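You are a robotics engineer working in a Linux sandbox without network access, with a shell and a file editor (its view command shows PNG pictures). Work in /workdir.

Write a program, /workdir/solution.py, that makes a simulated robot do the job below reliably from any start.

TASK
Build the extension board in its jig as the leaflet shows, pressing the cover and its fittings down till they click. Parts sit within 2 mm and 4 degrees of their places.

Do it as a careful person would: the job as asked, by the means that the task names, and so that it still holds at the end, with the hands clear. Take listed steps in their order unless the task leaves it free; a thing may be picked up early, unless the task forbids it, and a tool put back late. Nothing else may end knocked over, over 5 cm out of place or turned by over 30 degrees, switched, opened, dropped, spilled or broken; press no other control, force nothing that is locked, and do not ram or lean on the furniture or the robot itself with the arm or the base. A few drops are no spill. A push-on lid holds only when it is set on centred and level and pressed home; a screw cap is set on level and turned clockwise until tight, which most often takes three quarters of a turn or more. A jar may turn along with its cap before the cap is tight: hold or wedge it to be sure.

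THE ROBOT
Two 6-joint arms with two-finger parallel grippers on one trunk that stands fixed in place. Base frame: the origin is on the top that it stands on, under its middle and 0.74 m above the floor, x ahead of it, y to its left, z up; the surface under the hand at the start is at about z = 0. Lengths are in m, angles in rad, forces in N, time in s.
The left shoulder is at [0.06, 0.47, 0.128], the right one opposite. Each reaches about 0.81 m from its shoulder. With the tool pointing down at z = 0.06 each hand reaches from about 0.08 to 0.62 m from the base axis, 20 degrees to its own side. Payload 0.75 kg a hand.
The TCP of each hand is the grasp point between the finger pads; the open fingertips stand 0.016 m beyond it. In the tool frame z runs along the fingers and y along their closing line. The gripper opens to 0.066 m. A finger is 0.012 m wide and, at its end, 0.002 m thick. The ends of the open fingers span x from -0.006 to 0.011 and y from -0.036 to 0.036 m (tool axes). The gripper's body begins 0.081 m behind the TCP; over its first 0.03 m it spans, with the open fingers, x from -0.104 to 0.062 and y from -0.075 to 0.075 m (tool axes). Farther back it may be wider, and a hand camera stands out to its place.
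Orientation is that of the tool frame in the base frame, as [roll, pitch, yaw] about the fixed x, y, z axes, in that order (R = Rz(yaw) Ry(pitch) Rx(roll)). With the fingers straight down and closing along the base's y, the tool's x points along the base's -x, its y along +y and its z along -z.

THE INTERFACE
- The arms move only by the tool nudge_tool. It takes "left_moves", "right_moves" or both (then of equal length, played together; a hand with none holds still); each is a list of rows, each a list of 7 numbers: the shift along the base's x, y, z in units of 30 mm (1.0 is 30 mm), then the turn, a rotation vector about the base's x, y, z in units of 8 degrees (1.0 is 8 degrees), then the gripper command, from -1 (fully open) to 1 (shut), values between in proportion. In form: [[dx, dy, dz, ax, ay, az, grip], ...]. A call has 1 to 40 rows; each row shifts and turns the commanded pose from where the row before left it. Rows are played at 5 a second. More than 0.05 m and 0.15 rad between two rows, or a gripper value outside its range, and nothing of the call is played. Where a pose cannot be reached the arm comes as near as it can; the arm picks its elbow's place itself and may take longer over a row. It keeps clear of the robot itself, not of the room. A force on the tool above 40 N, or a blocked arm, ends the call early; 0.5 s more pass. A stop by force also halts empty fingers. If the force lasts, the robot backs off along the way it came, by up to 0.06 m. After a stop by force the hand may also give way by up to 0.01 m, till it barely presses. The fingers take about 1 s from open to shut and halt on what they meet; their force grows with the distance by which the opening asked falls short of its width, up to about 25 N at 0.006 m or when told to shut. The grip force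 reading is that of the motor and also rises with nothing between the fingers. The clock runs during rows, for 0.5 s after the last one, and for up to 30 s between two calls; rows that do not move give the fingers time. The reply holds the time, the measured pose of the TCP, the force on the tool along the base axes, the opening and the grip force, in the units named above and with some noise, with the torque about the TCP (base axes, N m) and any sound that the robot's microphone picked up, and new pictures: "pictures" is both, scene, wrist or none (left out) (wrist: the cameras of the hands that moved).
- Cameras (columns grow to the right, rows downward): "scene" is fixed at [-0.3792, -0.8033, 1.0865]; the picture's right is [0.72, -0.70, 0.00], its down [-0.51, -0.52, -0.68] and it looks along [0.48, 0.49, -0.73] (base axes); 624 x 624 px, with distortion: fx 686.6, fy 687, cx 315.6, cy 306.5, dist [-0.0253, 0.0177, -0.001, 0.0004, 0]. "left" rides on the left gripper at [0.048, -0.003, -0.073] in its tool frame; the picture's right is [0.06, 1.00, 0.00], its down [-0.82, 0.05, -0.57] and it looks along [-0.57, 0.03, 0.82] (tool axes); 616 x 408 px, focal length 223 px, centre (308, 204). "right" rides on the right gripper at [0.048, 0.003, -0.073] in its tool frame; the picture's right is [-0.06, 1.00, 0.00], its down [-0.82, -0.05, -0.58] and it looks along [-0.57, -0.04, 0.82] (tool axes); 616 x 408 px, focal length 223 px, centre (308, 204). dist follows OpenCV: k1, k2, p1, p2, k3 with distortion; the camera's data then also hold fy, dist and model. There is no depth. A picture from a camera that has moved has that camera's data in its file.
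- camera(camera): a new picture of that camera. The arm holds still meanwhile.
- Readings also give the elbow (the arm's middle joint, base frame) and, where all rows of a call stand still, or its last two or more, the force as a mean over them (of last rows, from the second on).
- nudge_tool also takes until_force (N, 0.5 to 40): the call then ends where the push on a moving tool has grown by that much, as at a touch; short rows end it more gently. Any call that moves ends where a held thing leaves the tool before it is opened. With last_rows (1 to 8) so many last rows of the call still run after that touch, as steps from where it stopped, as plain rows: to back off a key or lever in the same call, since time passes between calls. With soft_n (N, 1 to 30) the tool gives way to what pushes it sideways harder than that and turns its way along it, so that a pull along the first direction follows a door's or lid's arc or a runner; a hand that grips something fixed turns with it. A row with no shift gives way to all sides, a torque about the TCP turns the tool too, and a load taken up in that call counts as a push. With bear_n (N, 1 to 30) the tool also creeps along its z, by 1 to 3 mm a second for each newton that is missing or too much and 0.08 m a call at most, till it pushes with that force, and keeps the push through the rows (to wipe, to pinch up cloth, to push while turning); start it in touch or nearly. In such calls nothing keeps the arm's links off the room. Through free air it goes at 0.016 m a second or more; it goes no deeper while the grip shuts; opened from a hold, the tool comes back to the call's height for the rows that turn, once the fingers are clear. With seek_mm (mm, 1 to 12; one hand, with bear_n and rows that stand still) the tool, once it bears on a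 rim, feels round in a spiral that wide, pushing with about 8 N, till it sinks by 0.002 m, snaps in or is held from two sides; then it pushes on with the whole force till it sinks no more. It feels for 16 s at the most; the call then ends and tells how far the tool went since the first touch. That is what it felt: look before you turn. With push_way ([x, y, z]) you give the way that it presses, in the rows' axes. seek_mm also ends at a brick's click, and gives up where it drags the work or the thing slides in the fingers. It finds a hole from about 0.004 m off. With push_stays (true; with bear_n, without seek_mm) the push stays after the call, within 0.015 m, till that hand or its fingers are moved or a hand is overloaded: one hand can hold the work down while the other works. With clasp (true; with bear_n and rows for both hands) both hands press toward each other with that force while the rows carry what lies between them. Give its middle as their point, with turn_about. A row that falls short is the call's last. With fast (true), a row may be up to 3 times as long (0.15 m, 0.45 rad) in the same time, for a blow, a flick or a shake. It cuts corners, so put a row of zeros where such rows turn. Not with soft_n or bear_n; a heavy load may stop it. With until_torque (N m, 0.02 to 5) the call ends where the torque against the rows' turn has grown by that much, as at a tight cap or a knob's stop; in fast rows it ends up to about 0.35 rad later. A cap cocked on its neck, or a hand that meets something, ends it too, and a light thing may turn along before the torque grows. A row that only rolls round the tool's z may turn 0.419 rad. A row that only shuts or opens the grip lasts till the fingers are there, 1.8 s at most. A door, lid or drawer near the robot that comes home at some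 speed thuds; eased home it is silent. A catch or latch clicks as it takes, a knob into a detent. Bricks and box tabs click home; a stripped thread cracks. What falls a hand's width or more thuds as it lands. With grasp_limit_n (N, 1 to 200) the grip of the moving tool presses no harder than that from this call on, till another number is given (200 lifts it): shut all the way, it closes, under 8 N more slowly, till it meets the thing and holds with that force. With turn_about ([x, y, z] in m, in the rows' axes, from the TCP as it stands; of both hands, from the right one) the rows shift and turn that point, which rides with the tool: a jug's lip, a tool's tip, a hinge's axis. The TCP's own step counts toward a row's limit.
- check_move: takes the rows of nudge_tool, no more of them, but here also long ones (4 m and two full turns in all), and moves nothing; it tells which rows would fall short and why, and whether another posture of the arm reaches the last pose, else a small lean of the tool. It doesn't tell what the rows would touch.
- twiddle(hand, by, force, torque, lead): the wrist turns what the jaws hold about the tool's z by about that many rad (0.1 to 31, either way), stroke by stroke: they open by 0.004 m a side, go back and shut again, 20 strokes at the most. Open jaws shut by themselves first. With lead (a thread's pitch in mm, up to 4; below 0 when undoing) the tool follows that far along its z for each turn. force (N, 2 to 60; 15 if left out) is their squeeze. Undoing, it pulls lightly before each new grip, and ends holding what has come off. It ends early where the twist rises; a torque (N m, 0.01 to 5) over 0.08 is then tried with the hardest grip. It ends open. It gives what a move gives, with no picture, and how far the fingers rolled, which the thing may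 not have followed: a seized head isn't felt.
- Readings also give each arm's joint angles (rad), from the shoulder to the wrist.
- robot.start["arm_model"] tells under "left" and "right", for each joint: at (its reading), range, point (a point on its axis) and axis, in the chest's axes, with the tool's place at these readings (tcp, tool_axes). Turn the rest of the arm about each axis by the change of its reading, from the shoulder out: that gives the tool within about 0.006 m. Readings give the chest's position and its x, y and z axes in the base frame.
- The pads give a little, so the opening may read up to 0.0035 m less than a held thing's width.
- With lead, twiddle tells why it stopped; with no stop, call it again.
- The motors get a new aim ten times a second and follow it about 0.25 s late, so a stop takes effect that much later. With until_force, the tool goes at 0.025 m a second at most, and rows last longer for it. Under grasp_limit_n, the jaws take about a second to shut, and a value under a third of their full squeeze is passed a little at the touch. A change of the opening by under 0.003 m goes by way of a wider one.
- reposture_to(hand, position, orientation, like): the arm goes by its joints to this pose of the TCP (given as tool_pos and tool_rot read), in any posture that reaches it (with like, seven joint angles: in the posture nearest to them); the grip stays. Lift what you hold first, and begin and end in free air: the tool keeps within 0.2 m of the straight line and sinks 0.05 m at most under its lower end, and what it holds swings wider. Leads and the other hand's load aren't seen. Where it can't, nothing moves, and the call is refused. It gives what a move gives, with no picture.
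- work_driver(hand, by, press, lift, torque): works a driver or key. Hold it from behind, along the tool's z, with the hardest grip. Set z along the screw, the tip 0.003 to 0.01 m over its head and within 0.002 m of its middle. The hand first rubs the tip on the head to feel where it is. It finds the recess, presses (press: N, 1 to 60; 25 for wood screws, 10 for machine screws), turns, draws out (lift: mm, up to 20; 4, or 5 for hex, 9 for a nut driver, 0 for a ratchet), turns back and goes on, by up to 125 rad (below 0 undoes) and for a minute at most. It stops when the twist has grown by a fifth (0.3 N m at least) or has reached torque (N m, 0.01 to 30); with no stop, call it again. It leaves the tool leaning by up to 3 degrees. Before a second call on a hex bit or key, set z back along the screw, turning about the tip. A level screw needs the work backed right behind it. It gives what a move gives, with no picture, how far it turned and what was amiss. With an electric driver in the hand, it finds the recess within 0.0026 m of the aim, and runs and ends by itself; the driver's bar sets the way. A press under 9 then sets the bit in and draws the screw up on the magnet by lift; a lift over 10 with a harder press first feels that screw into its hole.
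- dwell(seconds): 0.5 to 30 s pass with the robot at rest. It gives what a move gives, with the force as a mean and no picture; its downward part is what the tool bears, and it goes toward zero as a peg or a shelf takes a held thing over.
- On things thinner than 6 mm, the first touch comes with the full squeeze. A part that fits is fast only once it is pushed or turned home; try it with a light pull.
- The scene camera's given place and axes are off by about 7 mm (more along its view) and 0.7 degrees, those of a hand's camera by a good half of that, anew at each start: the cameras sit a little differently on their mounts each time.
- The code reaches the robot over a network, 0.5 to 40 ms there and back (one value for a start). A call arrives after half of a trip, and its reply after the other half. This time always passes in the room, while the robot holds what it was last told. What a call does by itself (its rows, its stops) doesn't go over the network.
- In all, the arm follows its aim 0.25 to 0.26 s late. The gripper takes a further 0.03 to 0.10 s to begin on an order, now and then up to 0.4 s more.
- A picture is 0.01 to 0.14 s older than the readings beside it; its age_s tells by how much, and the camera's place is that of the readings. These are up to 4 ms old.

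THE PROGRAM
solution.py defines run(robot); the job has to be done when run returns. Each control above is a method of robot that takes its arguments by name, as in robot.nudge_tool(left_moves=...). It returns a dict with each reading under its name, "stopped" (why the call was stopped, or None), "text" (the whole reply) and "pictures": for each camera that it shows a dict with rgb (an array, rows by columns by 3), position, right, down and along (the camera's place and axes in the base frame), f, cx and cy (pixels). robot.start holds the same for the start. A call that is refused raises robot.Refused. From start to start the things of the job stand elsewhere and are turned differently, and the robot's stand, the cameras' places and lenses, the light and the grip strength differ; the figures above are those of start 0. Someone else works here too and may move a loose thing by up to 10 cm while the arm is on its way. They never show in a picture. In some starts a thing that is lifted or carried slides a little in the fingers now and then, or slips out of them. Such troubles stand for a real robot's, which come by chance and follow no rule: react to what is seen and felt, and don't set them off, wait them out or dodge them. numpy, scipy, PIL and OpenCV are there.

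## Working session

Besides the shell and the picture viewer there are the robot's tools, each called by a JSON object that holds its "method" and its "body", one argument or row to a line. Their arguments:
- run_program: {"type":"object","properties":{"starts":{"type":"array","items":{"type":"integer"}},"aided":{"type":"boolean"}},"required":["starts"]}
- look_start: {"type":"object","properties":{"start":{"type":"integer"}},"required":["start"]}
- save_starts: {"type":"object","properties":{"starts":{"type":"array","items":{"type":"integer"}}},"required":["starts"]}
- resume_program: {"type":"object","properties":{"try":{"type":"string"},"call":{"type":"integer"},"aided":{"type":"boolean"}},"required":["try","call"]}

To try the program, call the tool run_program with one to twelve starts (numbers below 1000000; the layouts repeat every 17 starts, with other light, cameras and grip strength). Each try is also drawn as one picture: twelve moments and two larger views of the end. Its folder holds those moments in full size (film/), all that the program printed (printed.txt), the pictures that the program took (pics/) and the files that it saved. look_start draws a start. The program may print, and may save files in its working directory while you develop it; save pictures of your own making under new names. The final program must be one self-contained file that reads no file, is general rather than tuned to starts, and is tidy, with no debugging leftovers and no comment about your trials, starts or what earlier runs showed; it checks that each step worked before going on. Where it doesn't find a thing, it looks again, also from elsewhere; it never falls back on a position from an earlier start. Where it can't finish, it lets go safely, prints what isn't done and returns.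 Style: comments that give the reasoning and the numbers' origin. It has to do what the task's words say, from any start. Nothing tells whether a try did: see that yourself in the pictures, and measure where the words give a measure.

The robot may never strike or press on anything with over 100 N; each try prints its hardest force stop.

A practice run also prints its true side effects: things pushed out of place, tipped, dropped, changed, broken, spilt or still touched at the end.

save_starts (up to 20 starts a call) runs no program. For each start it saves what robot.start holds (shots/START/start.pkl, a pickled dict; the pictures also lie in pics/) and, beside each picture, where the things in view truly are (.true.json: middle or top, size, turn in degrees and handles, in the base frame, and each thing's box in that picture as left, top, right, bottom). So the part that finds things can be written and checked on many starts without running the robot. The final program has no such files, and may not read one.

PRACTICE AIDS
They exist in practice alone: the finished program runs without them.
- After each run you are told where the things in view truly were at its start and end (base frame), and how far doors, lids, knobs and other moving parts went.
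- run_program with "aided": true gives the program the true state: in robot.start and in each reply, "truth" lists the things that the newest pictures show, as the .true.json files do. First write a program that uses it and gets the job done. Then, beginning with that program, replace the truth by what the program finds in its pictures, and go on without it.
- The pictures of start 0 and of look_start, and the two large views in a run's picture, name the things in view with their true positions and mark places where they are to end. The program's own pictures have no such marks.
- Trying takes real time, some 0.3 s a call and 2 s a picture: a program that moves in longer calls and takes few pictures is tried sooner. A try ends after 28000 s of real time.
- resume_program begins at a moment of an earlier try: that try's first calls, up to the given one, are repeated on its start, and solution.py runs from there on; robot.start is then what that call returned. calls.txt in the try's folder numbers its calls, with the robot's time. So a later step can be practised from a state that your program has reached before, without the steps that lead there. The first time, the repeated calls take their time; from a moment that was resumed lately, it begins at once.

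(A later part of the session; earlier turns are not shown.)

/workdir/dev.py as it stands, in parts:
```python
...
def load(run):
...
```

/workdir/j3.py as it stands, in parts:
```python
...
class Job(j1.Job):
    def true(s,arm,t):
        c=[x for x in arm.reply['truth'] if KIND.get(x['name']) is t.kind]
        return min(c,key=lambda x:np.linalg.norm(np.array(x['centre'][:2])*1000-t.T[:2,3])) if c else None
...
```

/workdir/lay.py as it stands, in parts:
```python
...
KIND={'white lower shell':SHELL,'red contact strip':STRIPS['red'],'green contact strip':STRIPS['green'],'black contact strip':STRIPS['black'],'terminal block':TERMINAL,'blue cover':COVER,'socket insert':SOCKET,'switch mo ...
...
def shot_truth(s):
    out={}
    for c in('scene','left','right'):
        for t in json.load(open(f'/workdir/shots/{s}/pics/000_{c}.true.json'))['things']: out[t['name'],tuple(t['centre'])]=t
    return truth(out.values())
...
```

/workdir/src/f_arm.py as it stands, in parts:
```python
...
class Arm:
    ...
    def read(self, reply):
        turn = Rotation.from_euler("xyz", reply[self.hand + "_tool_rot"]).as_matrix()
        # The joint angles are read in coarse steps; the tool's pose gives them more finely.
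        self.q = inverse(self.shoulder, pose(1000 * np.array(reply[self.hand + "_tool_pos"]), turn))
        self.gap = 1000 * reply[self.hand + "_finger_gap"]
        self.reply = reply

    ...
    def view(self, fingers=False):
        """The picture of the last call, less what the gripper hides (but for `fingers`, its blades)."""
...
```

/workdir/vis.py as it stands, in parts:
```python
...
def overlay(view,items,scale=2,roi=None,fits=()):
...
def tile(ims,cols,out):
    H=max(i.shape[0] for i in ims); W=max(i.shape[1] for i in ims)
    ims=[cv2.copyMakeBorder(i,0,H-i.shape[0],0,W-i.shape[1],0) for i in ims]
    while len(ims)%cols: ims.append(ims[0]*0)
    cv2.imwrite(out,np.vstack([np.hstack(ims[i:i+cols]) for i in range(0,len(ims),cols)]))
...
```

{"method": "run_program", "body": {
  "starts": [1,2,3,4,5,7,8,9],
  "aided": true
}}

```text
start 1: the program ran to its end; ended at 729 s after 432 calls; force stops 0; side effects: none; picture: runs/011_start1/film.png
truly, at the start (base frame, m): white lower shell middle [0.228, 0.229, 0.011], turned -116.0 degrees; red contact strip middle [0.316, -0.316, 0.017], turned -89.0 degrees; green contact strip middle [0.393, -0.354, 0.012], turned 93.0 degrees; black contact strip middle [0.497, -0.498, 0.012], turned 150.0 degrees; terminal block middle [0.292, 0.477, 0.01], turned 24.0 degrees; blue cover middle [0.392, -0.065, 0.014], turned -92.0 degrees; socket insert middle [0.131, -0.222, 0.01], turned -117.0 degrees; socket insert middle [0.451, -0.305, 0.01], turned -19.0 degrees; socket insert middle [0.565, -0.265, 0.01], turned 15.0 degrees; socket insert middle [0.517, -0.398, 0.01], turned -16.0 degrees; switch module middle [0.484, 0.473, 0.011], turned -37.0 degrees; fuse holder middle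 [0.361, 0.17, 0.011], turned 16.0 degrees; pilot lens middle [0.484, 0.428, 0.01], turned -2.0 degrees; strip stand middle [0.316, -0.316, 0.006], turned -89.0 degrees; leaflet middle [0.569, 0.009, 0.133], turned -92.0 degrees; small parts stand middle [0.405, 0.345, 0.007], turned -90.0 degrees
truly, at the end (base frame, m): white lower shell middle [0.3, -0.023, 0.021], turned -90.0 degrees; blue cover middle [0.3, -0.025, 0.036], turned -90.0 degrees; socket insert middle [0.3, -0.124, 0.049], turned -90.0 degrees; socket insert middle [0.3, -0.078, 0.049], turned -90.0 degrees; socket insert middle [0.299, 0.014, 0.049], turned -90.0 degrees; socket insert middle [0.3, -0.032, 0.049], turned -90.0 degrees; switch module middle [0.299, 0.054, 0.05], turned -90.0 degrees; fuse holder middle [0.286, 0.084, 0.052], turned 124.0 degrees; pilot lens middle [0.313, 0.084, 0.051], turned -61.0 degrees; strip stand middle [0.315, -0.316, 0.006], turned -89.0 degrees; small parts stand middle [0.405, 0.345, 0.007], turned -90.0 degrees; white tray middle [0.235, 0.87, 0.013], turned -90.0 degrees
1]    
   left (array([-0.4,  2.3, 16.2]), 2)
   press [(3, 5.6, ''), (7, 4.7, ''), (11, 0.9, 'snap')]  
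   reg 0.53 450 3 [ 0.2 -0.1 -0.4  0.1  0.  -0. ]
== pilot lens left cost 0.6 24
   meas pilot lens 0.50 42 [-2.3 -1.6 -0.5  0.   0.   0.2]
   meas pilot lens 0.43 57 [ 0.5  0.5 -0.7  0.1 -0.1 -0. ]
   reg 0.60 450 4 [-0.2 -0.5 -0.6 -0.2  0.2  0. ]
   reg 0.60 450 2 [-0.  -0.1 -0.3 -0.1  0.1  0. ]
   in [ 0.   0.4  2.2  0.1 -0.1 -0.1]    
   left (array([-0.1,  1.3, 12.2]), 0)
   press [(3, 2.8, ''), (7, 1.8, 'snap')]  
   reg 0.61 450 2 [-0.3 -0.3 -0.3 -0.2  0.   0.1]
== fuse holder left cost 0.6 26
   meas fuse holder 0.71 47 [-1.1 -0.5 -0.9  0.   0.1 -0.3]
   meas fuse holder 0.69 62 [ 0.8  0.5 -1.2  0.2 -0.  -0.5]
   reg 0.52 450 2 [-0.1 -0.2  0.4 -0.1  0.1  0. ]
   reg 0.44 450 2 [0.  0.2 0.4 0.1 0.  0.1]
   in [ 0.1  0.1  1.5 -0.  -0.   0.1]   
   left (array([-0.1, -1.5, 11.6]), 0)
   press [(3, 2.0, ''), (7, 1.1, 'snap')]  
   reg 0.51 450 3 [-0.  -0.5  0.2  0.1 -0.1  0. ]
............................................................................................................................................................................................................................................................................................................................................................................................................................................................................................................................................................................................................................................................................................................................................................................................................................................................................................................................................................................................................................................................................................................................................................................................................................................................................................................................................................................................................................................................................................................................................................

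start 2: the program crashed; ended at 226 s after 107 calls; force stops 0; side effects: eb strip green is still touched; picture: runs/011_start2/film.png
truly, at the start (base frame, m): white lower shell middle [0.222, 0.299, 0.011], turned -101.0 degrees; red contact strip middle [0.371, -0.49, 0.012], turned -21.0 degrees; green contact strip middle [0.363, -0.275, 0.017], turned -90.0 degrees; black contact strip middle [0.085, -0.266, 0.012], turned 75.0 degrees; terminal block middle [0.201, 0.082, 0.01], turned 115.0 degrees; blue cover middle [0.435, -0.025, 0.014], turned -96.0 degrees; socket insert middle [0.094, -0.072, 0.01], turned 169.0 degrees; socket insert middle [0.425, -0.224, 0.01], turned 89.0 degrees; socket insert middle [0.61, -0.306, 0.01], turned 98.0 degrees; socket insert middle [0.555, -0.24, 0.01], turned -107.0 degrees; switch module middle [0.512, 0.389, 0.011], turned 26.0 degrees; fuse holder middle [0.365, 0.176, 0.011], turned 136.0 degrees; pilot lens middle [0.343, 0.264, 0.01], turned 51.0 degrees; strip stand middle [0.33, -0.275, 0.006], turned -90.0 degrees; leaflet middle [0.617, 0.042, 0.133], turned -89.0 degrees; small parts stand middle [0.405, 0.395, 0.007], turned -90.0 degrees
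truly, at the end (base frame, m): white lower shell middle [0.299, 0.026, 0.021], turned -90.0 degrees; red contact strip middle [0.282, -0.006, 0.025], turned -90.0 degrees; green contact strip middle [0.286, -0.085, 0.034], turned -90.0 degrees; black contact strip middle [0.085, -0.266, 0.012], turned 75.0 degrees; terminal block middle [0.201, 0.082, 0.01], turned 115.0 degrees; blue cover middle [0.435, -0.025, 0.014], turned -96.0 degrees; socket insert middle [0.094, -0.072, 0.01], turned 169.0 degrees; socket insert middle [0.425, -0.224, 0.01], turned 89.0 degrees; socket insert middle [0.61, -0.306, 0.01], turned 98.0 degrees; socket insert middle [0.555, -0.24, 0.01], turned -107.0 degrees; switch module middle [0.512, 0.389, 0.011], turned 26.0 degrees; fuse holder middle [0.365, 0.176, 0.011], turned 136.0 degrees; pilot lens middle [0.343, 0.264, 0.01], turned 51.0 degrees; small parts stand middle [0.405, 0.395, 0.007], turned -90.0 degrees; strip stand middle [0.329, -0.275, 0.006], turned -91.0 degrees; leaflet middle [0.617, 0.042, 0.133], turned -89.0 degrees
.............................................................................................................................................................................................................................................................................................................................................................................................................................................................................................................................................................................................................................................................................................................................................................................................................................................................................................................
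Traceback (most recent call last):
  File "/workdir/j3.py", line 109, in run
    try: Job(robot).run()
         ~~~~~~~~~~~~~~^^
  File "/workdir/j3.py", line 101, in run
    try: s.step(kind,place); break
         ~~~~~~^^^^^^^^^^^^
  File "/workdir/j3.py", line 59, in step
    arm.home_in(goal(kind.depth+2),.5,arm.held[1][:3,3])
    ~~~~~~~~~~~^^^^^^^^^^^^^^^^^^^^^^^^^^^^^^^^^^^^^^^^^
  File "/workdir/src/f_arm.py", line 128, in home_in
    self.move(goal)
    ~~~~~~~~~^^^^^^
  File "/workdir/src/f_arm.py", line 118, in move
    self.follow(self.line(goal, step), picture)
    ~~~~~~~~~~~^^^^^^^^^^^^^^^^^^^^^^^^^^^^^^^^
  File "/workdir/src/f_arm.py", line 105, in follow
    self.play(self.aims_for(path), 1 + picture, picture)
    ~~~~~~~~~^^^^^^^^^^^^^^^^^^^^^^^^^^^^^^^^^^^^^^^^^^^
  File "/workdir/src/f_arm.py", line 87, in play
    self.read(self.robot.nudge_tool(**{self.hand + "_moves": rows[first:first + 40]}, pictures=shown))
              ~~~~~~~~~~~~~~~~~~~~~^^^^^^^^^^^^^^^^^^^^^^^^^^^^^^^^^^^^^^^^^^^^^^^^^^^^^^^^^^^^^^^^^^
  File "/workdir/dev.py", line 14, in f
    try: r=getattr(s._r,n)(**k)
           ~~~~~~~~~~~~~~~^^^^^
Refused: row 1 steps farther than a row can; nothing moved

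start 3: the program crashed; ended at 307 s after 148 calls; force stops 1, the hardest at 40 N; side effects: eb strip black is still touched; picture: runs/011_start3/film.png
truly, at the start (base frame, m): white lower shell middle [0.333, 0.354, 0.011], turned -88.0 degrees; red contact strip middle [0.33, -0.275, 0.017], turned -90.0 degrees; green contact strip middle [0.363, -0.275, 0.017], turned -90.0 degrees; black contact strip middle [0.129, -0.244, 0.012], turned 106.0 degrees; terminal block middle [0.127, 0.169, 0.01], turned 163.0 degrees; blue cover middle [0.411, -0.019, 0.014], turned 96.0 degrees; socket insert middle [0.588, -0.245, 0.01], turned -81.0 degrees; socket insert middle [0.323, -0.439, 0.01], turned 41.0 degrees; socket insert middle [0.361, -0.522, 0.01], turned 166.0 degrees; socket insert middle [0.583, -0.335, 0.01], turned 47.0 degrees; switch module middle [0.401, 0.23, 0.011], turned 166.0 degrees; pilot lens middle [0.408, 0.328, 0.01], turned 3.0 degrees; strip stand middle [0.33, -0.275, 0.006], turned -90.0 degrees; leaflet middle [0.621, 0.138, 0.133], turned -90.0 degrees; small parts stand middle [0.405, 0.395, 0.007], turned -90.0 degrees
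truly, at the end (base frame, m): white lower shell middle [0.238, -0.027, 0.021], turned -90.0 degrees; red contact strip middle [0.271, -0.075, 0.014], turned -96.0 degrees; green contact strip middle [0.294, -0.019, 0.022], turned 89.0 degrees; black contact strip middle [0.283, -0.099, 0.035], turned -90.0 degrees; terminal block middle [0.127, 0.169, 0.01], turned 163.0 degrees; blue cover middle [0.434, -0.064, 0.014], turned 97.0 degrees; socket insert middle [0.588, -0.245, 0.01], turned -81.0 degrees; socket insert middle [0.323, -0.439, 0.01], turned 41.0 degrees; socket insert middle [0.361, -0.522, 0.01], turned 166.0 degrees; socket insert middle [0.583, -0.335, 0.01], turned 47.0 degrees; switch module middle [0.401, 0.23, 0.011], turned 166.0 degrees; fuse holder middle [0.173, 0.264, 0.011], turned -30.0 degrees; strip stand middle [0.329, -0.281, 0.006], turned -88.0 degrees; small parts stand middle [0.405, 0.395, 0.007], turned -90.0 degrees; leaflet middle [0.621, 0.138, 0.133], turned -90.0 degrees
.............................................................................................................................................................................................................................................................................................................................................................................................................................................................................................................................................................................................................................................................................................................................................................................................................................................................................................................
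Traceback (most recent call last):
  File "/workdir/j3.py", line 109, in run
    try: Job(robot).run()
         ~~~~~~~~~~~~~~^^
  File "/workdir/j3.py", line 101, in run
    try: s.step(kind,place); break
         ~~~~~~^^^^^^^^^^^^
  File "/workdir/j3.py", line 59, in step
    arm.home_in(goal(kind.depth+2),.5,arm.held[1][:3,3])
    ~~~~~~~~~~~^^^^^^^^^^^^^^^^^^^^^^^^^^^^^^^^^^^^^^^^^
  File "/workdir/src/f_arm.py", line 128, in home_in
    self.move(goal)
    ~~~~~~~~~^^^^^^
  File "/workdir/src/f_arm.py", line 118, in move
    self.follow(self.line(goal, step), picture)
    ~~~~~~~~~~~^^^^^^^^^^^^^^^^^^^^^^^^^^^^^^^^
  File "/workdir/src/f_arm.py", line 105, in follow
    self.play(self.aims_for(path), 1 + picture, picture)
    ~~~~~~~~~^^^^^^^^^^^^^^^^^^^^^^^^^^^^^^^^^^^^^^^^^^^
  File "/workdir/src/f_arm.py", line 87, in play
    self.read(self.robot.nudge_tool(**{self.hand + "_moves": rows[first:first + 40]}, pictures=shown))
              ~~~~~~~~~~~~~~~~~~~~~^^^^^^^^^^^^^^^^^^^^^^^^^^^^^^^^^^^^^^^^^^^^^^^^^^^^^^^^^^^^^^^^^^
  File "/workdir/dev.py", line 14, in f
    try: r=getattr(s._r,n)(**k)
           ~~~~~~~~~~~~~~~^^^^^
Refused: row 8 steps farther than a row can; nothing moved

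start 4: the program ran to its end; ended at 742 s after 430 calls; force stops 0; side effects: none; picture: runs/011_start4/film.png
truly, at the start (base frame, m): white lower shell middle [0.155, 0.265, 0.011], turned -115.0 degrees; red contact strip middle [0.168, -0.335, 0.012], turned -130.0 degrees; green contact strip middle [0.303, -0.547, 0.012], turned -174.0 degrees; black contact strip middle [0.473, -0.174, 0.012], turned 98.0 degrees; terminal block middle [0.288, 0.138, 0.01], turned 163.0 degrees; blue cover middle [0.407, -0.067, 0.014], turned -92.0 degrees; socket insert middle [0.178, -0.13, 0.01], turned 94.0 degrees; socket insert middle [0.521, -0.36, 0.01], turned 37.0 degrees; socket insert middle [0.471, -0.579, 0.01], turned -73.0 degrees; socket insert middle [0.601, -0.423, 0.01], turned -172.0 degrees; switch module middle [0.477, 0.327, 0.011], turned -57.0 degrees; fuse holder middle [0.337, 0.171, 0.011], turned 70.0 degrees; pilot lens middle [0.237, -0.012, 0.01], turned 112.0 degrees; leaflet middle [0.613, -0.038, 0.133], turned -92.0 degrees; small parts stand middle [0.405, 0.295, 0.007], turned -90.0 degrees; strip stand middle [0.33, -0.375, 0.006], turned -90.0 degrees
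truly, at the end (base frame, m): white lower shell middle [0.3, -0.073, 0.021], turned -90.0 degrees; red contact strip middle [0.168, -0.335, 0.012], turned -130.0 degrees; green contact strip middle [0.277, -0.104, 0.027], turned -90.0 degrees; black contact strip middle [0.473, -0.174, 0.012], turned 98.0 degrees; terminal block middle [0.299, 0.018, 0.024], turned 90.0 degrees; blue cover middle [0.407, -0.067, 0.014], turned -92.0 degrees; socket insert middle [0.307, -0.128, 0.032], turned -92.0 degrees; socket insert middle [0.302, -0.087, 0.033], turned -90.0 degrees; socket insert middle [0.308, -0.175, 0.032], turned -90.0 degrees; socket insert middle [0.35, -0.034, 0.02], turned -91.0 degrees; switch module middle [0.306, -0.04, 0.032], turned 78.0 degrees; fuse holder middle [0.294, 0.039, 0.033], turned 144.0 degrees; pilot lens middle [0.237, -0.012, 0.01], turned 112.0 degrees; strip stand middle [0.33, -0.375, 0.006], turned -90.0 degrees; small parts stand middle [0.405, 0.295, 0.007], turned -90.0 degrees
02 None
== pilot lens left cost 0.2 24
   meas pilot lens 0.52 44 [-0.5 -8.2  0.1 -0.2  0.  -0.2]
EV moved pilot lens pick2 [244.8  -9.4   0. ] -> [0.237, -0.012, 0.01] 112.0 tilt 0 [0.0, 0.021] tool [242.5 -10.   44.3]
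EV setback pilot lens pick2 moved tool [242.5 -10.   44.3] gap 23.900000000000002 None
== fuse holder left cost 0.2 26
   meas fuse holder 0.71 45 [ 4.5 -3.3 -1.1 -0.1 -0.1  0.7]
   meas fuse holder 0.61 65 [ 0.1 -0.1 -1.6 -0.   0.  -0.2]
EV slid fuse holder close [-5.3  2.2 -2. ] 0 -1.441967004930932
EV slid fuse holder hover [ 4.4 -9.5  0.9] 0 -0.8835810684651373
   reg 0.39 450 3 [ 0.1 -1.   0.3 -0.1 -0.1  0. ]
   reg 0.38 450 2 [ 0.  -0.3  0.3  0.  -0.2  0. ]
   in [ 0.  -1.9  2.1 -0.3  0.1  0.3]    
   left (array([ 0.6, -0.8, -7.9]), 0)
EV nosnap fuse holder
   press [(3, -3.9, ''), (7, -6.2, ''), (11, -11.3, ''), (16, -18.1, ''), (0, -11.6, ''), (7, -12.7, ''), (16, -17.9, ''), (22, -24.1, ''), (0, -15.2, '')]  
   reg 0.47 450 2 [ 0.3 -0.8  0.1 -0.1 -0.1  0. ]
............................................................................................................................................................................................................................................................................................................................................................................................................................................................................................................................................................................................................................................................................................................................................................................................................................................................................................................................................................................................................................................................................................................................................................................................................................................................................................................................................................................................................................................................................................................................................................

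start 5: the program ran to its end; ended at 893 s after 555 calls; force stops 1, the hardest at 40 N; side effects: none; picture: runs/011_start5/film.png
truly, at the start (base frame, m): white lower shell middle [0.331, 0.301, 0.011], turned -93.0 degrees; red contact strip middle [0.134, -0.303, 0.012], turned 90.0 degrees; green contact strip middle [0.363, -0.375, 0.017], turned -90.0 degrees; black contact strip middle [0.421, -0.517, 0.012], turned 180.0 degrees; terminal block middle [0.519, 0.222, 0.01], turned -2.0 degrees; blue cover middle [0.429, -0.075, 0.014], turned 86.0 degrees; socket insert middle [0.545, -0.38, 0.01], turned 5.0 degrees; socket insert middle [0.434, -0.278, 0.01], turned -86.0 degrees; socket insert middle [0.451, -0.381, 0.01], turned 62.0 degrees; socket insert middle [0.506, -0.564, 0.01], turned -86.0 degrees; switch module middle [0.199, 0.234, 0.011], turned -130.0 degrees; fuse holder middle [0.207, 0.136, 0.011], turned -52.0 degrees; pilot lens middle [0.524, 0.336, 0.01], turned -61.0 degrees; leaflet middle [0.601, -0.04, 0.133], turned -87.0 degrees; strip stand middle [0.33, -0.375, 0.006], turned -90.0 degrees; small parts stand middle [0.405, 0.295, 0.007], turned -90.0 degrees
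truly, at the end (base frame, m): white lower shell middle [0.37, -0.043, 0.02], turned -91.0 degrees; red contact strip middle [0.251, -0.097, 0.014], turned -96.0 degrees; green contact strip middle [0.373, -0.09, 0.029], turned -90.0 degrees; black contact strip middle [0.324, -0.092, 0.014], turned -94.0 degrees; terminal block middle [0.252, 0.003, 0.02], turned 9.0 degrees; blue cover middle [0.324, -0.074, 0.032], turned -86.0 degrees; socket insert middle [0.318, -0.035, 0.044], turned -86.0 degrees; socket insert middle [0.434, -0.278, 0.01], turned -86.0 degrees; socket insert middle [0.31, -0.173, 0.049], turned -88.0 degrees; socket insert middle [0.307, -0.128, 0.048], turned -87.0 degrees; switch module middle [0.311, 0.005, 0.051], turned -87.0 degrees; fuse holder middle [0.258, 0.083, 0.017], turned -58.0 degrees; strip stand middle [0.331, -0.375, 0.006], turned -90.0 degrees; small parts stand middle [0.405, 0.295, 0.007], turned -90.0 degrees
]), 90)
EV nosnap pilot lens
   press [(3, -2.2, ''), (7, -6.6, ''), (11, -12.9, ''), (16, -14.7, ''), (0, -12.9, ''), (7, -12.9, ''), (16, -15.1, ''), (22, -15.4, ''), (0, -13.7, '')]  
   reg 0.17 450 4 [0. 0. 0. 0. 0. 0.]
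== fuse holder left cost 0.7 26
EV moved black strip pick [310. -92.   8.] -> [0.324, -0.092, 0.014] -94.0 tilt 80 [0.008, 0.02] tool [210.4 131.5  87.1]
   meas fuse holder 0.59 46 [-0.5 -0.3 -0.4  0.1  0.   1.2]
EV moved black strip pick2 [324. -92.   8.] -> [0.324, -0.092, 0.014] -94.0 tilt 80 [0.008, 0.02] tool [208.2 131.7  45.8]
   meas fuse holder 0.60 66 [ 0.1 -0.3 -0.8  0.2 -0.2  0. ]
   reg 0.10 450 4 [0. 0. 0. 0. 0. 0.]
   reg 0.13 450 13 [0. 0. 0. 0. 0. 0.]
   in [-0.3  0.1  1.1  0.1  0.1 -0. ]   
   left (array([ 28.4, -47.6, -24. ]), 90)
EV nosnap fuse holder
   press [(3, 0.6, ''), (7, -4.7, ''), (11, -9.4, ''), (16, -16.3, ''), (0, -12.5, ''), (7, -13.6, ''), (16, -16.0, ''), (22, -23.7, ''), (0, -12.8, '')]  
   reg 0.13 450 3 [0. 0. 0. 0. 0. 0.]
............................................................................................................................................................................................................................................................................................................................................................................................................................................................................................................................................................................................................................................................................................................................................................................................................................................................................................................................................................................................................................................................................................................................................................................................................................................................................................................................................................................................................................................................................................................................................................

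start 7: the program crashed; ended at 350 s after 198 calls; force stops 0; side effects: none; picture: runs/011_start7/film.png
truly, at the start (base frame, m): white lower shell middle [0.207, 0.357, 0.011], turned -86.0 degrees; red contact strip middle [0.23, -0.275, 0.017], turned -90.0 degrees; green contact strip middle [0.336, -0.508, 0.012], turned 171.0 degrees; black contact strip middle [0.115, -0.191, 0.012], turned -162.0 degrees; terminal block middle [0.094, 0.352, 0.01], turned -64.0 degrees; blue cover middle [0.303, 0.077, 0.014], turned -84.0 degrees; socket insert middle [0.528, -0.289, 0.01], turned 16.0 degrees; socket insert middle [0.056, -0.321, 0.01], turned -70.0 degrees; socket insert middle [0.32, -0.111, 0.01], turned 174.0 degrees; socket insert middle [0.268, -0.414, 0.01], turned -95.0 degrees; switch module middle [0.398, 0.431, 0.011], turned 64.0 degrees; fuse holder middle [0.372, 0.257, 0.011], turned 136.0 degrees; pilot lens middle [0.119, 0.173, 0.01], turned 45.0 degrees; leaflet middle [0.512, 0.025, 0.133], turned -88.0 degrees; strip stand middle [0.23, -0.275, 0.006], turned -90.0 degrees; small parts stand middle [0.305, 0.395, 0.007], turned -90.0 degrees
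truly, at the end (base frame, m): white lower shell middle [0.206, 0.026, 0.025], turned -90.0 degrees; red contact strip middle [0.189, -0.005, 0.027], turned -90.0 degrees; green contact strip middle [0.204, -0.005, 0.03], turned -90.0 degrees; black contact strip middle [0.22, -0.005, 0.032], turned -90.0 degrees; terminal block middle [0.094, 0.352, 0.01], turned -64.0 degrees; blue cover middle [0.34, 0.133, 0.014], turned -87.0 degrees; socket insert middle [0.528, -0.289, 0.01], turned 16.0 degrees; socket insert middle [0.056, -0.321, 0.01], turned -70.0 degrees; socket insert middle [0.32, -0.111, 0.01], turned 174.0 degrees; socket insert middle [0.268, -0.414, 0.01], turned -95.0 degrees; switch module middle [0.398, 0.431, 0.011], turned 64.0 degrees; fuse holder middle [0.372, 0.257, 0.011], turned 136.0 degrees; pilot lens middle [0.119, 0.173, 0.01], turned 45.0 degrees; strip stand middle [0.23, -0.275, 0.006], turned -90.0 degrees; small parts stand middle [0.305, 0.395, 0.007], turned -90.0 degrees
...............................................................................................................................................................................................................................................................................................................................................................................................................................................................................................................................................................................................................................................................................................................................................................................................................................................................................................................................
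Traceback (most recent call last):
  File "/workdir/j3.py", line 109, in run
    try: Job(robot).run()
         ~~~~~~~~~~~~~~^^
  File "/workdir/j3.py", line 101, in run
    try: s.step(kind,place); break
         ~~~~~~^^^^^^^^^^^^
  File "/workdir/j3.py", line 43, in step
    arm.home_in(raised(T@grasp.tool,above+3),1)
    ~~~~~~~~~~~^^^^^^^^^^^^^^^^^^^^^^^^^^^^^^^^
  File "/workdir/src/f_arm.py", line 128, in home_in
    self.move(goal)
    ~~~~~~~~~^^^^^^
  File "/workdir/src/f_arm.py", line 118, in move
    self.follow(self.line(goal, step), picture)
    ~~~~~~~~~~~^^^^^^^^^^^^^^^^^^^^^^^^^^^^^^^^
  File "/workdir/src/f_arm.py", line 105, in follow
    self.play(self.aims_for(path), 1 + picture, picture)
    ~~~~~~~~~^^^^^^^^^^^^^^^^^^^^^^^^^^^^^^^^^^^^^^^^^^^
  File "/workdir/src/f_arm.py", line 87, in play
    self.read(self.robot.nudge_tool(**{self.hand + "_moves": rows[first:first + 40]}, pictures=shown))
              ~~~~~~~~~~~~~~~~~~~~~^^^^^^^^^^^^^^^^^^^^^^^^^^^^^^^^^^^^^^^^^^^^^^^^^^^^^^^^^^^^^^^^^^
  File "/workdir/dev.py", line 14, in f
    try: r=getattr(s._r,n)(**k)
           ~~~~~~~~~~~~~~~^^^^^
Refused: row 1 steps farther than a row can; nothing moved

start 8: the program ran to its end; ended at 611 s after 325 calls; force stops 3, the hardest at 41 N; side effects: none; picture: runs/011_start8/film.png
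truly, at the start (base frame, m): white lower shell middle [0.306, 0.23, 0.011], turned 179.0 degrees; red contact strip middle [0.48, -0.431, 0.012], turned 91.0 degrees; green contact strip middle [0.404, -0.262, 0.017], turned -107.0 degrees; black contact strip middle [0.341, -0.243, 0.017], turned -107.0 degrees; terminal block middle [0.217, 0.093, 0.01], turned 30.0 degrees; blue cover middle [0.431, 0.009, 0.014], turned -77.0 degrees; socket insert middle [0.211, -0.203, 0.01], turned -65.0 degrees; socket insert middle [0.519, -0.273, 0.01], turned 114.0 degrees; socket insert middle [0.557, -0.367, 0.01], turned 20.0 degrees; socket insert middle [0.385, -0.408, 0.01], turned 90.0 degrees; switch module middle [0.262, 0.309, 0.011], turned -108.0 degrees; fuse holder middle [0.346, 0.433, 0.011], turned 167.0 degrees; pilot lens middle [0.539, 0.363, 0.01], turned -148.0 degrees; strip stand middle [0.373, -0.252, 0.006], turned -107.0 degrees; leaflet middle [0.622, 0.022, 0.133], turned -90.0 degrees; small parts stand middle [0.405, 0.395, 0.007], turned -90.0 degrees
truly, at the end (base frame, m): white lower shell middle [0.306, 0.23, 0.011], turned 179.0 degrees; red contact strip middle [0.337, 0.03, 0.014], turned -89.0 degrees; green contact strip middle [0.291, 0.055, 0.022], turned 90.0 degrees; black contact strip middle [0.341, -0.243, 0.017], turned -107.0 degrees; terminal block middle [0.217, 0.093, 0.01], turned 30.0 degrees; blue cover middle [0.431, 0.009, 0.014], turned -77.0 degrees; socket insert middle [0.211, -0.203, 0.01], turned -65.0 degrees; socket insert middle [0.519, -0.277, 0.01], turned 113.0 degrees; socket insert middle [0.557, -0.367, 0.01], turned 20.0 degrees; socket insert middle [0.385, -0.408, 0.01], turned 90.0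 degrees; switch module middle [0.262, 0.309, 0.011], turned -108.0 degrees; fuse holder middle [0.346, 0.433, 0.011], turned 167.0 degrees; pilot lens middle [0.528, 0.275, 0.01], turned 133.0 degrees; small parts stand middle [0.405, 0.395, 0.007], turned -90.0 degrees; strip stand middle [0.373, -0.252, 0.006], turned -107.0 degrees
 0.021] tool [347.  421.6  45. ]
EV moved pilot lens pick2 [528. 275.   0.] -> [0.528, 0.275, 0.01] 133.0 tilt 180 [0.0, 0.021] tool [347.  421.6  45. ]
EV setback fuse holder pick2 moved tool [347.  421.6  45. ] gap 26.0 None
EV moved pilot lens recover [528. 275.   0.] -> [0.528, 0.275, 0.01] 133.0 tilt 180 [0.0, 0.021] tool [345.4 420.5 114.5]
== fuse holder left cost 0.2 26
EV moved pilot lens pick [528. 275.   0.] -> [0.528, 0.275, 0.01] 133.0 tilt 180 [0.0, 0.021] tool [350.6 431.6  86.2]
   meas fuse holder 0.51 45 [ 1.2 11.8 -0.3  0.1 -0.1 -3.7]
EV moved fuse holder pick2 [342.1 421.8   0. ] -> [0.346, 0.433, 0.011] 167.0 tilt 0 [0.0, 0.021] tool [346.1 420.4  43.3]
EV moved pilot lens pick2 [528. 275.   0.] -> [0.528, 0.275, 0.01] 133.0 tilt 180 [0.0, 0.021] tool [346.1 420.4  43.3]
EV setback fuse holder pick2 moved tool [346.1 420.4  43.3] gap 26.0 None
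EV moved pilot lens recover [528. 275.   0.] -> [0.528, 0.275, 0.01] 133.0 tilt 180 [0.0, 0.021] tool [345.5 418.  114.6]
............................................................................................................................................................................................................................................................................................................................................................................................................................................................................................................................................................................................................................................................................................................................................................................................................................................................................................................................................................................................................................................................................................................................................................................................................................................................................................................................................................................................................................................................................................................................................................

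start 9: the program crashed; ended at 726 s after 473 calls; force stops 0; side effects: none; picture: runs/011_start9/film.png
truly, at the start (base frame, m): white lower shell middle [0.222, 0.357, 0.011], turned 83.0 degrees; red contact strip middle [0.454, -0.388, 0.012], turned -66.0 degrees; green contact strip middle [0.044, -0.313, 0.012], turned -110.0 degrees; black contact strip middle [0.2, -0.279, 0.017], turned -89.0 degrees; terminal block middle [0.112, 0.066, 0.01], turned -21.0 degrees; blue cover middle [0.325, 0.022, 0.014], turned 93.0 degrees; socket insert middle [0.104, -0.024, 0.01], turned 165.0 degrees; socket insert middle [0.42, -0.245, 0.01], turned 159.0 degrees; socket insert middle [0.364, -0.378, 0.01], turned 78.0 degrees; socket insert middle [0.207, -0.445, 0.01], turned 154.0 degrees; switch module middle [0.352, 0.284, 0.011], turned 169.0 degrees; fuse holder middle [0.313, 0.184, 0.011], turned -114.0 degrees; pilot lens middle [0.425, 0.266, 0.01], turned -70.0 degrees; leaflet middle [0.499, 0.025, 0.133], turned -90.0 degrees; strip stand middle [0.233, -0.278, 0.006], turned -89.0 degrees; small parts stand middle [0.305, 0.395, 0.007], turned -90.0 degrees
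truly, at the end (base frame, m): white lower shell middle [0.216, 0.026, 0.026], turned -91.0 degrees; red contact strip middle [0.198, -0.006, 0.028], turned -91.0 degrees; green contact strip middle [0.214, -0.006, 0.031], turned -91.0 degrees; black contact strip middle [0.23, -0.007, 0.033], turned -91.0 degrees; blue cover middle [0.208, 0.024, 0.04], turned -89.0 degrees; socket insert middle [0.205, 0.063, 0.052], turned -89.0 degrees; socket insert middle [0.206, 0.017, 0.053], turned -89.0 degrees; socket insert middle [0.364, -0.378, 0.01], turned 78.0 degrees; socket insert middle [0.207, -0.445, 0.01], turned 154.0 degrees; switch module middle [0.352, 0.284, 0.011], turned 169.0 degrees; pilot lens middle [0.425, 0.266, 0.01], turned -70.0 degrees; small parts stand middle [0.305, 0.395, 0.007], turned -90.0 degrees; strip stand middle [0.233, -0.278, 0.006], turned -89.0 degrees
........................................................................................................................................................................................................................................................................................................................................................................................................................................................................................................
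Traceback (most recent call last):
  File "/workdir/j3.py", line 101, in run
    try: s.step(kind,place); break
         ~~~~~~^^^^^^^^^^^^
  File "/workdir/j3.py", line 47, in step
    if abs(arm.gap+1-grasp.width)>2.5: raise Setback('gap %.1f'%arm.gap)
                                       ^^^^^^^^^^^^^^^^^^^^^^^^^^^^^^^^^
f_arm.Setback: gap 0.0

During handling of the above exception, another exception occurred:

Traceback (most recent call last):
  File "/workdir/j3.py", line 109, in run
    try: Job(robot).run()
         ~~~~~~~~~~~~~~^^
  File "/workdir/j3.py", line 105, in run
    arm.held=None; s.phase='recover'; arm.grip(min(arm.gap+20,66)); arm.move(arm.within_reach(raised(arm.tool,70)),picture=True); list(s.refresh(arm))
                                                                    ~~~~~~~~^^^^^^^^^^^^^^^^^^^^^^^^^^^^^^^^^^^^^^^^^^^^^^^^^^^^
  File "/workdir/src/f_arm.py", line 118, in move
    self.follow(self.line(goal, step), picture)
    ~~~~~~~~~~~^^^^^^^^^^^^^^^^^^^^^^^^^^^^^^^^
  File "/workdir/src/f_arm.py", line 105, in follow
    self.play(self.aims_for(path), 1 + picture, picture)
    ~~~~~~~~~^^^^^^^^^^^^^^^^^^^^^^^^^^^^^^^^^^^^^^^^^^^
  File "/workdir/src/f_arm.py", line 87, in play
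    self.read(self.robot.nudge_tool(**{self.hand + "_moves": rows[first:first + 40]}, pictures=shown))
              ~~~~~~~~~~~~~~~~~~~~~^^^^^^^^^^^^^^^^^^^^^^^^^^^^^^^^^^^^^^^^^^^^^^^^^^^^^^^^^^^^^^^^^^
  File "/workdir/dev.py", line 14, in f
    try: r=getattr(s._r,n)(**k)
           ~~~~~~~~~~~~~~~^^^^^
Refused: row 1 steps farther than a row can; nothing moved
```

```bash
cd /workdir; for d in runs/011_*; do echo "## $d"; grep "^EV" $d/printed.txt | sed 's/  */ /g' | cut -c1-200 | head -14; done
```

```text
## runs/011_start1
EV slid shell close [-1. -6. -0.2] 0 0.864125638618636
EV slid shell lift [ 0.7 -3.2 -2.5] 0 -0.9251312441610838
EV slid shell hover [-0.5 -5.4 -7.1] 3 -0.1328761930257926
EV blocked shell [ 0.5 1.3 7.2 0.2 -0.5 0.2]
EV blocked shell [ 0.5 1. 7. 0.7 -0.4 0.1]
EV blocked shell [ 1.4 -0.2 7.4 0.4 -0.5 0.4]
EV slid red strip close [ 0.5 3.3 -0.1] 1 -0.027243812664557047
EV slid red strip lift [-0.3 3. -1.2] 1 -0.08844259848829925
EV slid red strip hover [ 1.5 4.7 -4.7] 2 -0.6095821482335562
EV slid red strip near [-3. -5. 3.5] 2 1.0854683273426642
EV slid red strip open [ 2.9 3.3 -7.7] 2 -0.5892931869236334
EV slid green strip close [ 0.2 3.9 -1.1] 0 -0.8152298436779956
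EV slid green strip near [-0. -2.9 -0.1] 1 -0.3865910193439375
EV slid green strip open [ 1. -0.6 -2.6] 1 -0.6477568112005656
## runs/011_start2
EV moved shell pick2 [222.2 289.4 0. ] -> [0.222, 0.299, 0.011] -101.0 tilt 0 [0.0, 0.022] tool [221.9 284.2 45.6]
EV setback shell pick2 moved tool [221.9 284.2 45.6] gap 65.5 None
EV slid shell close [10.2 -2.4 -0.1] 0 0.7397293611806111
EV slid shell lift [-0.1 -2.7 0.9] 0 0.9828408652451165
EV slid shell hover [2.3 6. 1. ] 1 0.27557250663249444
EV slid shell near [-1.2 0.3 -5.1] 1 -0.6273962371708025
EV slid shell open [ 1.6 -0.5 -3.6] 2 -1.1012605225345782
EV slid red strip close [-6.3 0.4 -2.9] 3 4.0903575755801835
EV slid red strip lift [-0.7 -0.9 -3.5] 3 3.554303699325758
EV slid red strip hover [5.9 5.2 0.2] 10 -0.14097630515934498
EV slid red strip near [-0.7 -3.6 -7.2] 2 0.21907015503142926
EV blocked red strip [-1.4 0.1 6. 0.1 0.2 -0.2]
EV slid red strip open [-2.2 -5.7 0.2] 3 -1.7064827521381851
EV slid green strip close [-1.5 6.2 0.1] 0 -3.4994806217435217
## runs/011_start3
EV moved shell pick2 [334.5 339.3 0. ] -> [0.333, 0.354, 0.011] -88.0 tilt 0 [0.0, 0.022] tool [334.2 334.8 44.6]
EV setback shell pick2 moved tool [334.2 334.8 44.6] gap 65.9 None
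EV slid shell close [ 1.1 -4.8 0. ] 0 -1.1695714916103341
EV blocked shell [ 1.2 1. 8.5 0.7 -0.8 -0.4]
EV blocked shell [ 0.6 0.7 8.4 0.2 -0.6 0.1]
EV blocked shell [ 1.2 1. 8.4 0.5 -0.3 0.1]
EV moved cover pick [411. -19. 0.] -> [0.434, -0.064, 0.014] 97.0 tilt 0 [0.0, 0.028] tool [ 331.6 -234.9 92.9]
EV slid red strip close [ -2.3 -11.9 7.8] 9 -4.019724057188442
EV slid red strip lift [ 0.3 -3.1 -3.2] 9 -5.942809517880075
EV slid red strip hover [-6.6 2.7 -4.2] 12 -5.844493962491695
EV slid red strip near [-12.2 -3.2 -13.5] 12 -3.3752920131585684
EV setback red strip insert the right arm was stopped: stopped in row 8 (right hand): the force on the tool passed its limit at 40 N (the readings are from after the stop); the commanded pose is now t
EV moved red strip recover [294. -83.6 15.5] -> [0.27, -0.074, 0.018] -90.0 tilt 92 [0.008, 0.028] tool [297.9 -24.9 96.8]
EV skip red strip
## runs/011_start4
EV slid shell close [-0. 2.5 0.2] 0 2.1301195463784888
EV slid shell hover [-2.4 -2.2 0.5] 1 2.889215760327829
EV slid shell open [-1.8 -2.6 0.4] 1 2.667865318873372
EV moved red strip pick2 [ 187.8 -349.3 0. ] -> [0.168, -0.335, 0.012] -130.0 tilt 0 [0.0, 0.023] tool [ 214.6 -306.8 46. ]
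EV setback red strip pick2 moved tool [ 214.6 -306.8 46. ] gap 20.0 None
EV moved red strip pick2 [ 186.9 -349.3 0. ] -> [0.168, -0.335, 0.012] -130.0 tilt 0 [0.0, 0.023] tool [ 214.5 -306.2 46. ]
EV setback red strip pick2 moved tool [ 214.5 -306.2 46. ] gap 20.0 None
EV moved red strip pick2 [ 188.7 -348.3 0. ] -> [0.168, -0.335, 0.012] -130.0 tilt 0 [0.0, 0.023] tool [ 216.4 -308.2 46.4]
EV setback red strip pick2 moved tool [ 216.4 -308.2 46.4] gap 20.0 None
EV moved red strip pick2 [ 187.9 -349.2 0. ] -> [0.168, -0.335, 0.012] -130.0 tilt 0 [0.0, 0.023] tool [ 217.4 -309. 47.5]
EV setback red strip pick2 moved tool [ 217.4 -309. 47.5] gap 20.0 None
EV setback green strip close gap 0.0 tool [ 318.3 -546.3 38.9] gap 0.0 None
EV slid green strip close [-4.3 -1.1 -2.8] 3 -4.5070760610811424
EV slid green strip lift [-1.3 0.6 -0.1] 3 -4.783076135979941
## runs/011_start5
EV slid shell close [2.4 4.4 0.1] 0 0.13723483683446563
EV slid shell near [1.1 2.1 0.7] 1 -0.2062201384746865
EV blocked shell [ 1.9 0.8 11.7 0.4 -1. 0. ]
EV blocked shell [ 0.8 0.2 10.7 0.6 -0.5 0. ]
EV blocked shell [ 0.9 0.1 10.3 0.1 -0.7 -0. ]
EV slid shell open [ 0. -1.4 3. ] 2 -1.1760685940212081
EV slid red strip close [ 2.2 5.7 -0.3] 0 -0.37137480904770953
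EV slid red strip hover [-8.7 -8.2 -9.3] 4 -0.44140431337089536
EV slid red strip near [0.8 1.6 4.1] 1 0.7612265124939372
EV slid red strip open [ 2.2 -1.4 0.1] 3 -1.3328171154174313
EV slid green strip close [-1.2 7.2 -1.3] 1 -0.1122013743191945
EV slid green strip hover [ 0.6 -1.1 0.6] 3 1.0925117445192403
EV blocked green strip [-0.5 0.4 10.1 0.6 1. -0.2]
EV blocked green strip [-0.6 0.5 9.6 0.9 0.9 0.1]
## runs/011_start7
EV slid shell close [ 1.5 -7.2 -0.3] 0 -0.15123085976371903
EV blocked shell [ 2.6 1.3 8.9 0.6 -1.1 0.4]
EV blocked shell [ 0.9 1.3 8.5 0.4 -0.3 0.1]
EV blocked shell [ 1.8 0.6 8.6 0.3 -0.6 -0.3]
EV moved cover pick [303. 77. 0.] -> [0.34, 0.133, 0.014] -87.0 tilt 0 [0.0, 0.028] tool [ 229.6 -226.2 93. ]
EV slid red strip close [ 1.5 5. -2. ] 0 -1.430644073656725
EV slid red strip hover [1.8 2.6 0.9] 1 -0.702095123547116
EV slid red strip open [ 1.4 -2.5 0.8] 0 -0.4611345287958941
EV slid green strip close [-0.1 3.6 -1.1] 2 -0.41490920464645137
EV slid green strip hover [2.6 4.2 1.1] 2 1.7512605031043003
EV slid green strip near [-0.3 -2.1 1.4] 5 0.5812248379736376
EV slid green strip open [ 3.1 0.5 -0.2] 0 0.39735010455829806
EV slid black strip close [ 4.4 -3.9 0.2] 0 -0.5472211230990385
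EV slid black strip lift [ 0.2 -2.6 0.9] 0 -3.0588994031148085
## runs/011_start8
EV moved shell pick2 [292.8 216.8 0. ] -> [0.306, 0.23, 0.011] 179.0 tilt 0 [0.0, 0.022] tool [317.8 216.2 46.7]
EV setback shell pick2 moved tool [317.8 216.2 46.7] gap 66.0 None
EV moved shell pick2 [292.2 219.9 0. ] -> [0.306, 0.23, 0.011] 179.0 tilt 0 [0.0, 0.022] tool [316.7 219.4 44.8]
EV setback shell pick2 moved tool [316.7 219.4 44.8] gap 66.0 None
EV moved shell pick2 [292. 220.4 0. ] -> [0.306, 0.23, 0.011] 179.0 tilt 0 [0.0, 0.022] tool [316.2 219.2 44.2]
EV setback shell pick2 moved tool [316.2 219.2 44.2] gap 66.0 None
EV moved shell pick2 [291.6 220.6 0. ] -> [0.306, 0.23, 0.011] 179.0 tilt 0 [0.0, 0.022] tool [316.2 220. 45.4]
EV setback shell pick2 moved tool [316.2 220. 45.4] gap 66.0 None
EV moved red strip pick2 [ 475. -437.5 0. ] -> [0.48, -0.431, 0.012] 91.0 tilt 0 [0.0, 0.023] tool [ 479.4 -488. 48.5]
EV setback red strip pick2 moved tool [ 479.4 -488. 48.5] gap 19.900000000000002 None
EV slid red strip close [ 5. 3.7 -10.2] 0 -2.773319324778957
EV slid red strip lift [ 1.7 3.6 -5.9] 0 -2.638315698781672
EV slid red strip hover [ 2.4 4.7 -3.5] 5 -1.1738232953447105
EV slid red strip near [ 6.2 2.6 -3.1] 8 -0.0005909220379851313
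## runs/011_start9
EV slid shell close [-1.5 5.5 0.1] 0 -0.9083940944640568
EV slid shell lift [ 0.5 3.9 -1.7] 0 -0.1193662695001073
EV slid shell hover [ 4. -9.5 -2.8] 3 -0.749424377297107
EV slid shell near [ 0.2 1. -2.7] 3 1.6872142007964812
EV blocked shell [ 2.4 1.6 7.7 0.6 -0.8 0.1]
EV blocked shell [ 2.7 -0.2 7.5 0.3 -0.7 -0.2]
EV blocked shell [ 2.1 -0.6 7.4 0.3 -0.5 0.2]
EV slid shell open [-0.3 3.8 -2. ] 2 1.8978314275986388
EV slid red strip close [-1.5 0.2 -2.8] 0 -1.623392065976336
EV slid red strip hover [ 9.8 10.6 -4.1] 3 -1.8243488770401217
EV slid red strip near [-0.5 -1.5 -1. ] 4 0.2041554894442165
EV blocked red strip [0.2 0.1 5.7 0.4 0.2 0.1]
EV blocked red strip [-0.1 0.2 5.1 0.1 0.7 0.3]
EV blocked red strip [-0.4 0.4 5.6 -0.1 0.3 0. ]
```

```bash
cd /workdir; for d in runs/011_*; do echo "## $d"; grep "^EV setback" $d/printed.txt | grep -v "pick2 moved" | sed 's/  */ /g; s/(the readings are from after the stop)//' | cut -c12-260 | head -5; grep -m2 -A0 "^\[" $d/printed.txt; grep "reg" $d/printed.txt | head -4 | cut -c1-22 | tr '\n' ' '; echo; done; grep -n "lens" runs/011_start8/printed.txt | head -8 | cut -c1-200
```

```text
## runs/011_start1
socket pick moved tool [ 565.7 -273.7 83.8] gap 52.2 None
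   reg 0.70 214 0 [ 0.    reg 0.50 434 5 [ 0.    reg 0.56 174 0 [ 0.    reg 0.35 398 6 [ 0. 
## runs/011_start2
   reg 0.19 250 2 [0.     reg 0.11 414 4 [0.     reg 0.18 135 5 [0.     reg 0.19 357 1 [0.  
## runs/011_start3
red strip insert the right arm was stopped: stopped in row 8 (right hand): the force on the tool passed its limit at 40 N ; the commanded pose is now the measured one tool [302. -20.4 31.1] gap 6.7 None
black strip close gap 0.0 tool [ 125. -183.3 33.4] gap 0.0 None
black strip close gap 0.0 tool [ 125.4 -182.6 34. ] gap 0.0 None
   reg 0.00 0 0 [0. 0.    reg 0.19 450 4 [0.     reg 0.33 140 6 [-1.    reg 0.18 338 7 [0.  
## runs/011_start4
green strip close gap 0.0 tool [ 318.3 -546.3 38.9] gap 0.0 None
   reg 0.22 255 3 [0.     reg 0.28 450 1 [0.     reg 0.00 0 0 [0. 0.    reg 0.12 104 7 [0.  
## runs/011_start5
black strip insert the right arm was stopped: stopped in row 4 (right hand): the force on the tool passed its limit at 40 N ; the commanded pose is now the measured one tool [ 325.9 -151.9 50.4] gap 5.8999999999999995 None
black strip pick moved tool [ 320.8 -137.8 118.8] gap 19.900000000000002 None
black strip pick moved tool [ 320.4 -137.3 120.1] gap 19.900000000000002 None
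black strip pick moved tool [ 320.2 -136.8 119.5] gap 19.900000000000002 None
   reg 0.63 181 0 [ 0.    reg 0.51 439 2 [ 0.    reg 0.55 170 4 [ 0.    reg 0.38 326 9 [-0. 
## runs/011_start7
terminal block close gap 0.0 tool [100.2 347.2 40. ] gap 0.0 None
terminal block close gap 0.0 tool [100.3 349.3 72.3] gap 0.0 None
   reg 0.63 206 0 [ 0.    reg 0.47 450 4 [-0.    reg 0.66 198 0 [ 0.    reg 0.43 409 7 [-0. 
## runs/011_start8
socket close the right arm was stopped: stopped in row 1 (right hand): the force on the tool passed its limit at 41 N ; the commanded pose is now the measured one tool [ 530.3 -282. 35.9] gap 17.3 None
socket pick2 the right arm was stopped: stopped in row 2 (right hand): the force on the tool passed its limit at 40 N ; the commanded pose is now the measured one tool [ 527.2 -269.4 36. ] gap 52.2 None
socket close the right arm was stopped: stopped in row 2 (right hand): the force on the tool passed its limit at 40 N ; the commanded pose is now the measured one tool [ 539.8 -291.6 35.9] gap 0.0 None
socket close gap 0.0 tool [ 539.3 -288.5 35.5] gap 0.0 None
socket close gap 0.0 tool [ 552.6 -368.8 27.2] gap 0.0 None
   reg 0.00 0 0 [0. 0.    reg 0.15 399 0 [0.     reg 0.00 0 0 [0. 0.    reg 0.08 364 2 [0.  
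## runs/011_start9
socket close gap 0.0 tool [ 207.5 -452.4 48.3] gap 0.0 None
socket close gap 0.0 tool [ 250.4 -413.3 233. ] gap 0.0 None
   reg 0.70 251 1 [-0.    reg 0.55 450 4 [ 0.    reg 0.67 94 7 [-0.5    reg 0.45 351 5 [-0. 
186:== pilot lens left cost 0.2 24
187:EV moved pilot lens pick [539. 363.   0.] -> [0.528, 0.275, 0.01] 133.0 tilt 180 [0.0, 0.021] tool [538.3 369.1  88.3]
188:EV setback pilot lens pick moved tool [538.3 369.1  88.3] gap 24.0 None
189:EV moved pilot lens recover [528. 275.   0.] -> [0.528, 0.275, 0.01] 133.0 tilt 180 [0.0, 0.021] tool [538.6 370.1 156.7]
190:EV skip pilot lens
192:EV moved pilot lens pick [528. 275.   0.] -> [0.528, 0.275, 0.01] 133.0 tilt 180 [0.0, 0.021] tool [349.6 433.2  87.2]
195:EV moved pilot lens pick2 [528. 275.   0.] -> [0.528, 0.275, 0.01] 133.0 tilt 180 [0.0, 0.021] tool [345.3 420.6  44.2]
197:EV moved pilot lens recover [528. 275.   0.] -> [0.528, 0.275, 0.01] 133.0 tilt 180 [0.0, 0.021] tool [342.2 418.4 112.8]
```

```bash
cd /workdir; export OMP_NUM_THREADS=1 OPENBLAS_NUM_THREADS=1; head -3 runs/011_start8/printed.txt;  head -2 runs/011_start3/printed.txt; cat > rv.py <<'E'
"""Views of a logged run, with the calibration that the run had (or none)."""
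from vis import *
from h_room import *
from lay import truth,shot_truth,KIND
class R: pass
def arms_of(L):
    r=R(); r.start=L[0][2]; return [Arm(r,h) for h in('left','right')]
def views(run,logged=True):
    L=dev.load(run); arms=arms_of(L)
    for i,(n,k,r,note) in enumerate(L):
        for j,a in enumerate(arms):
            if a.hand in (r.get('pictures') or {}):
                a.read(r)
                if logged and i+1<len(L) and L[i+1][3]: a.offsets,a.mount=L[i+1][3][3][j][:2]
                v=a.view(); v.i,v.note,v.reply=i,note,r; yield v
E
python - <<'E'
from rv import *
for s in range(17):
    for c in('scene','left','right'):
        import json
        for t in json.load(open(f'shots/{s}/pics/000_{c}.true.json'))['things']:
            if t['tilt']: print(s,t['name'],t['tilt'])
ims=[]; jig=[T for k,T in shot_truth(8) if k is JIG][0]
for v in list(views('011_start8'))[6:10]:
    v.rgb[...,0]+=40*v.hidden; v.hidden*=False
    ims.append(overlay(v,[(JIG.mesh,inv(v.camera)@jig)],1))
tile(ims,2,'v/a.png')
L=dev.load('011_start8'); last=None
for i,(n,k,r,note) in enumerate(L):
    for t in r.get('truth',[]):
        if t['name']=='pilot lens' and (t['centre'],t['tilt'])!=last: last=(t['centre'],t['tilt']); print(i,note and note[:2],last)
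E
```

```text
fing 0.66 fing 0.70 fing 0.60 
fing 0.78 fing 0.77 fing 0.75 
   reg 0.00 0 0 [0. 0. 0. 0. 0. 0.]
fing 0.52 fing 0.47 fing 0.50 
fing 0.65 fing 0.70 fing 0.70 
0 None ([0.539, 0.363, 0.01], 0)
306 ('pilot lens', 'pick') ([0.528, 0.275, 0.01], 180)
```

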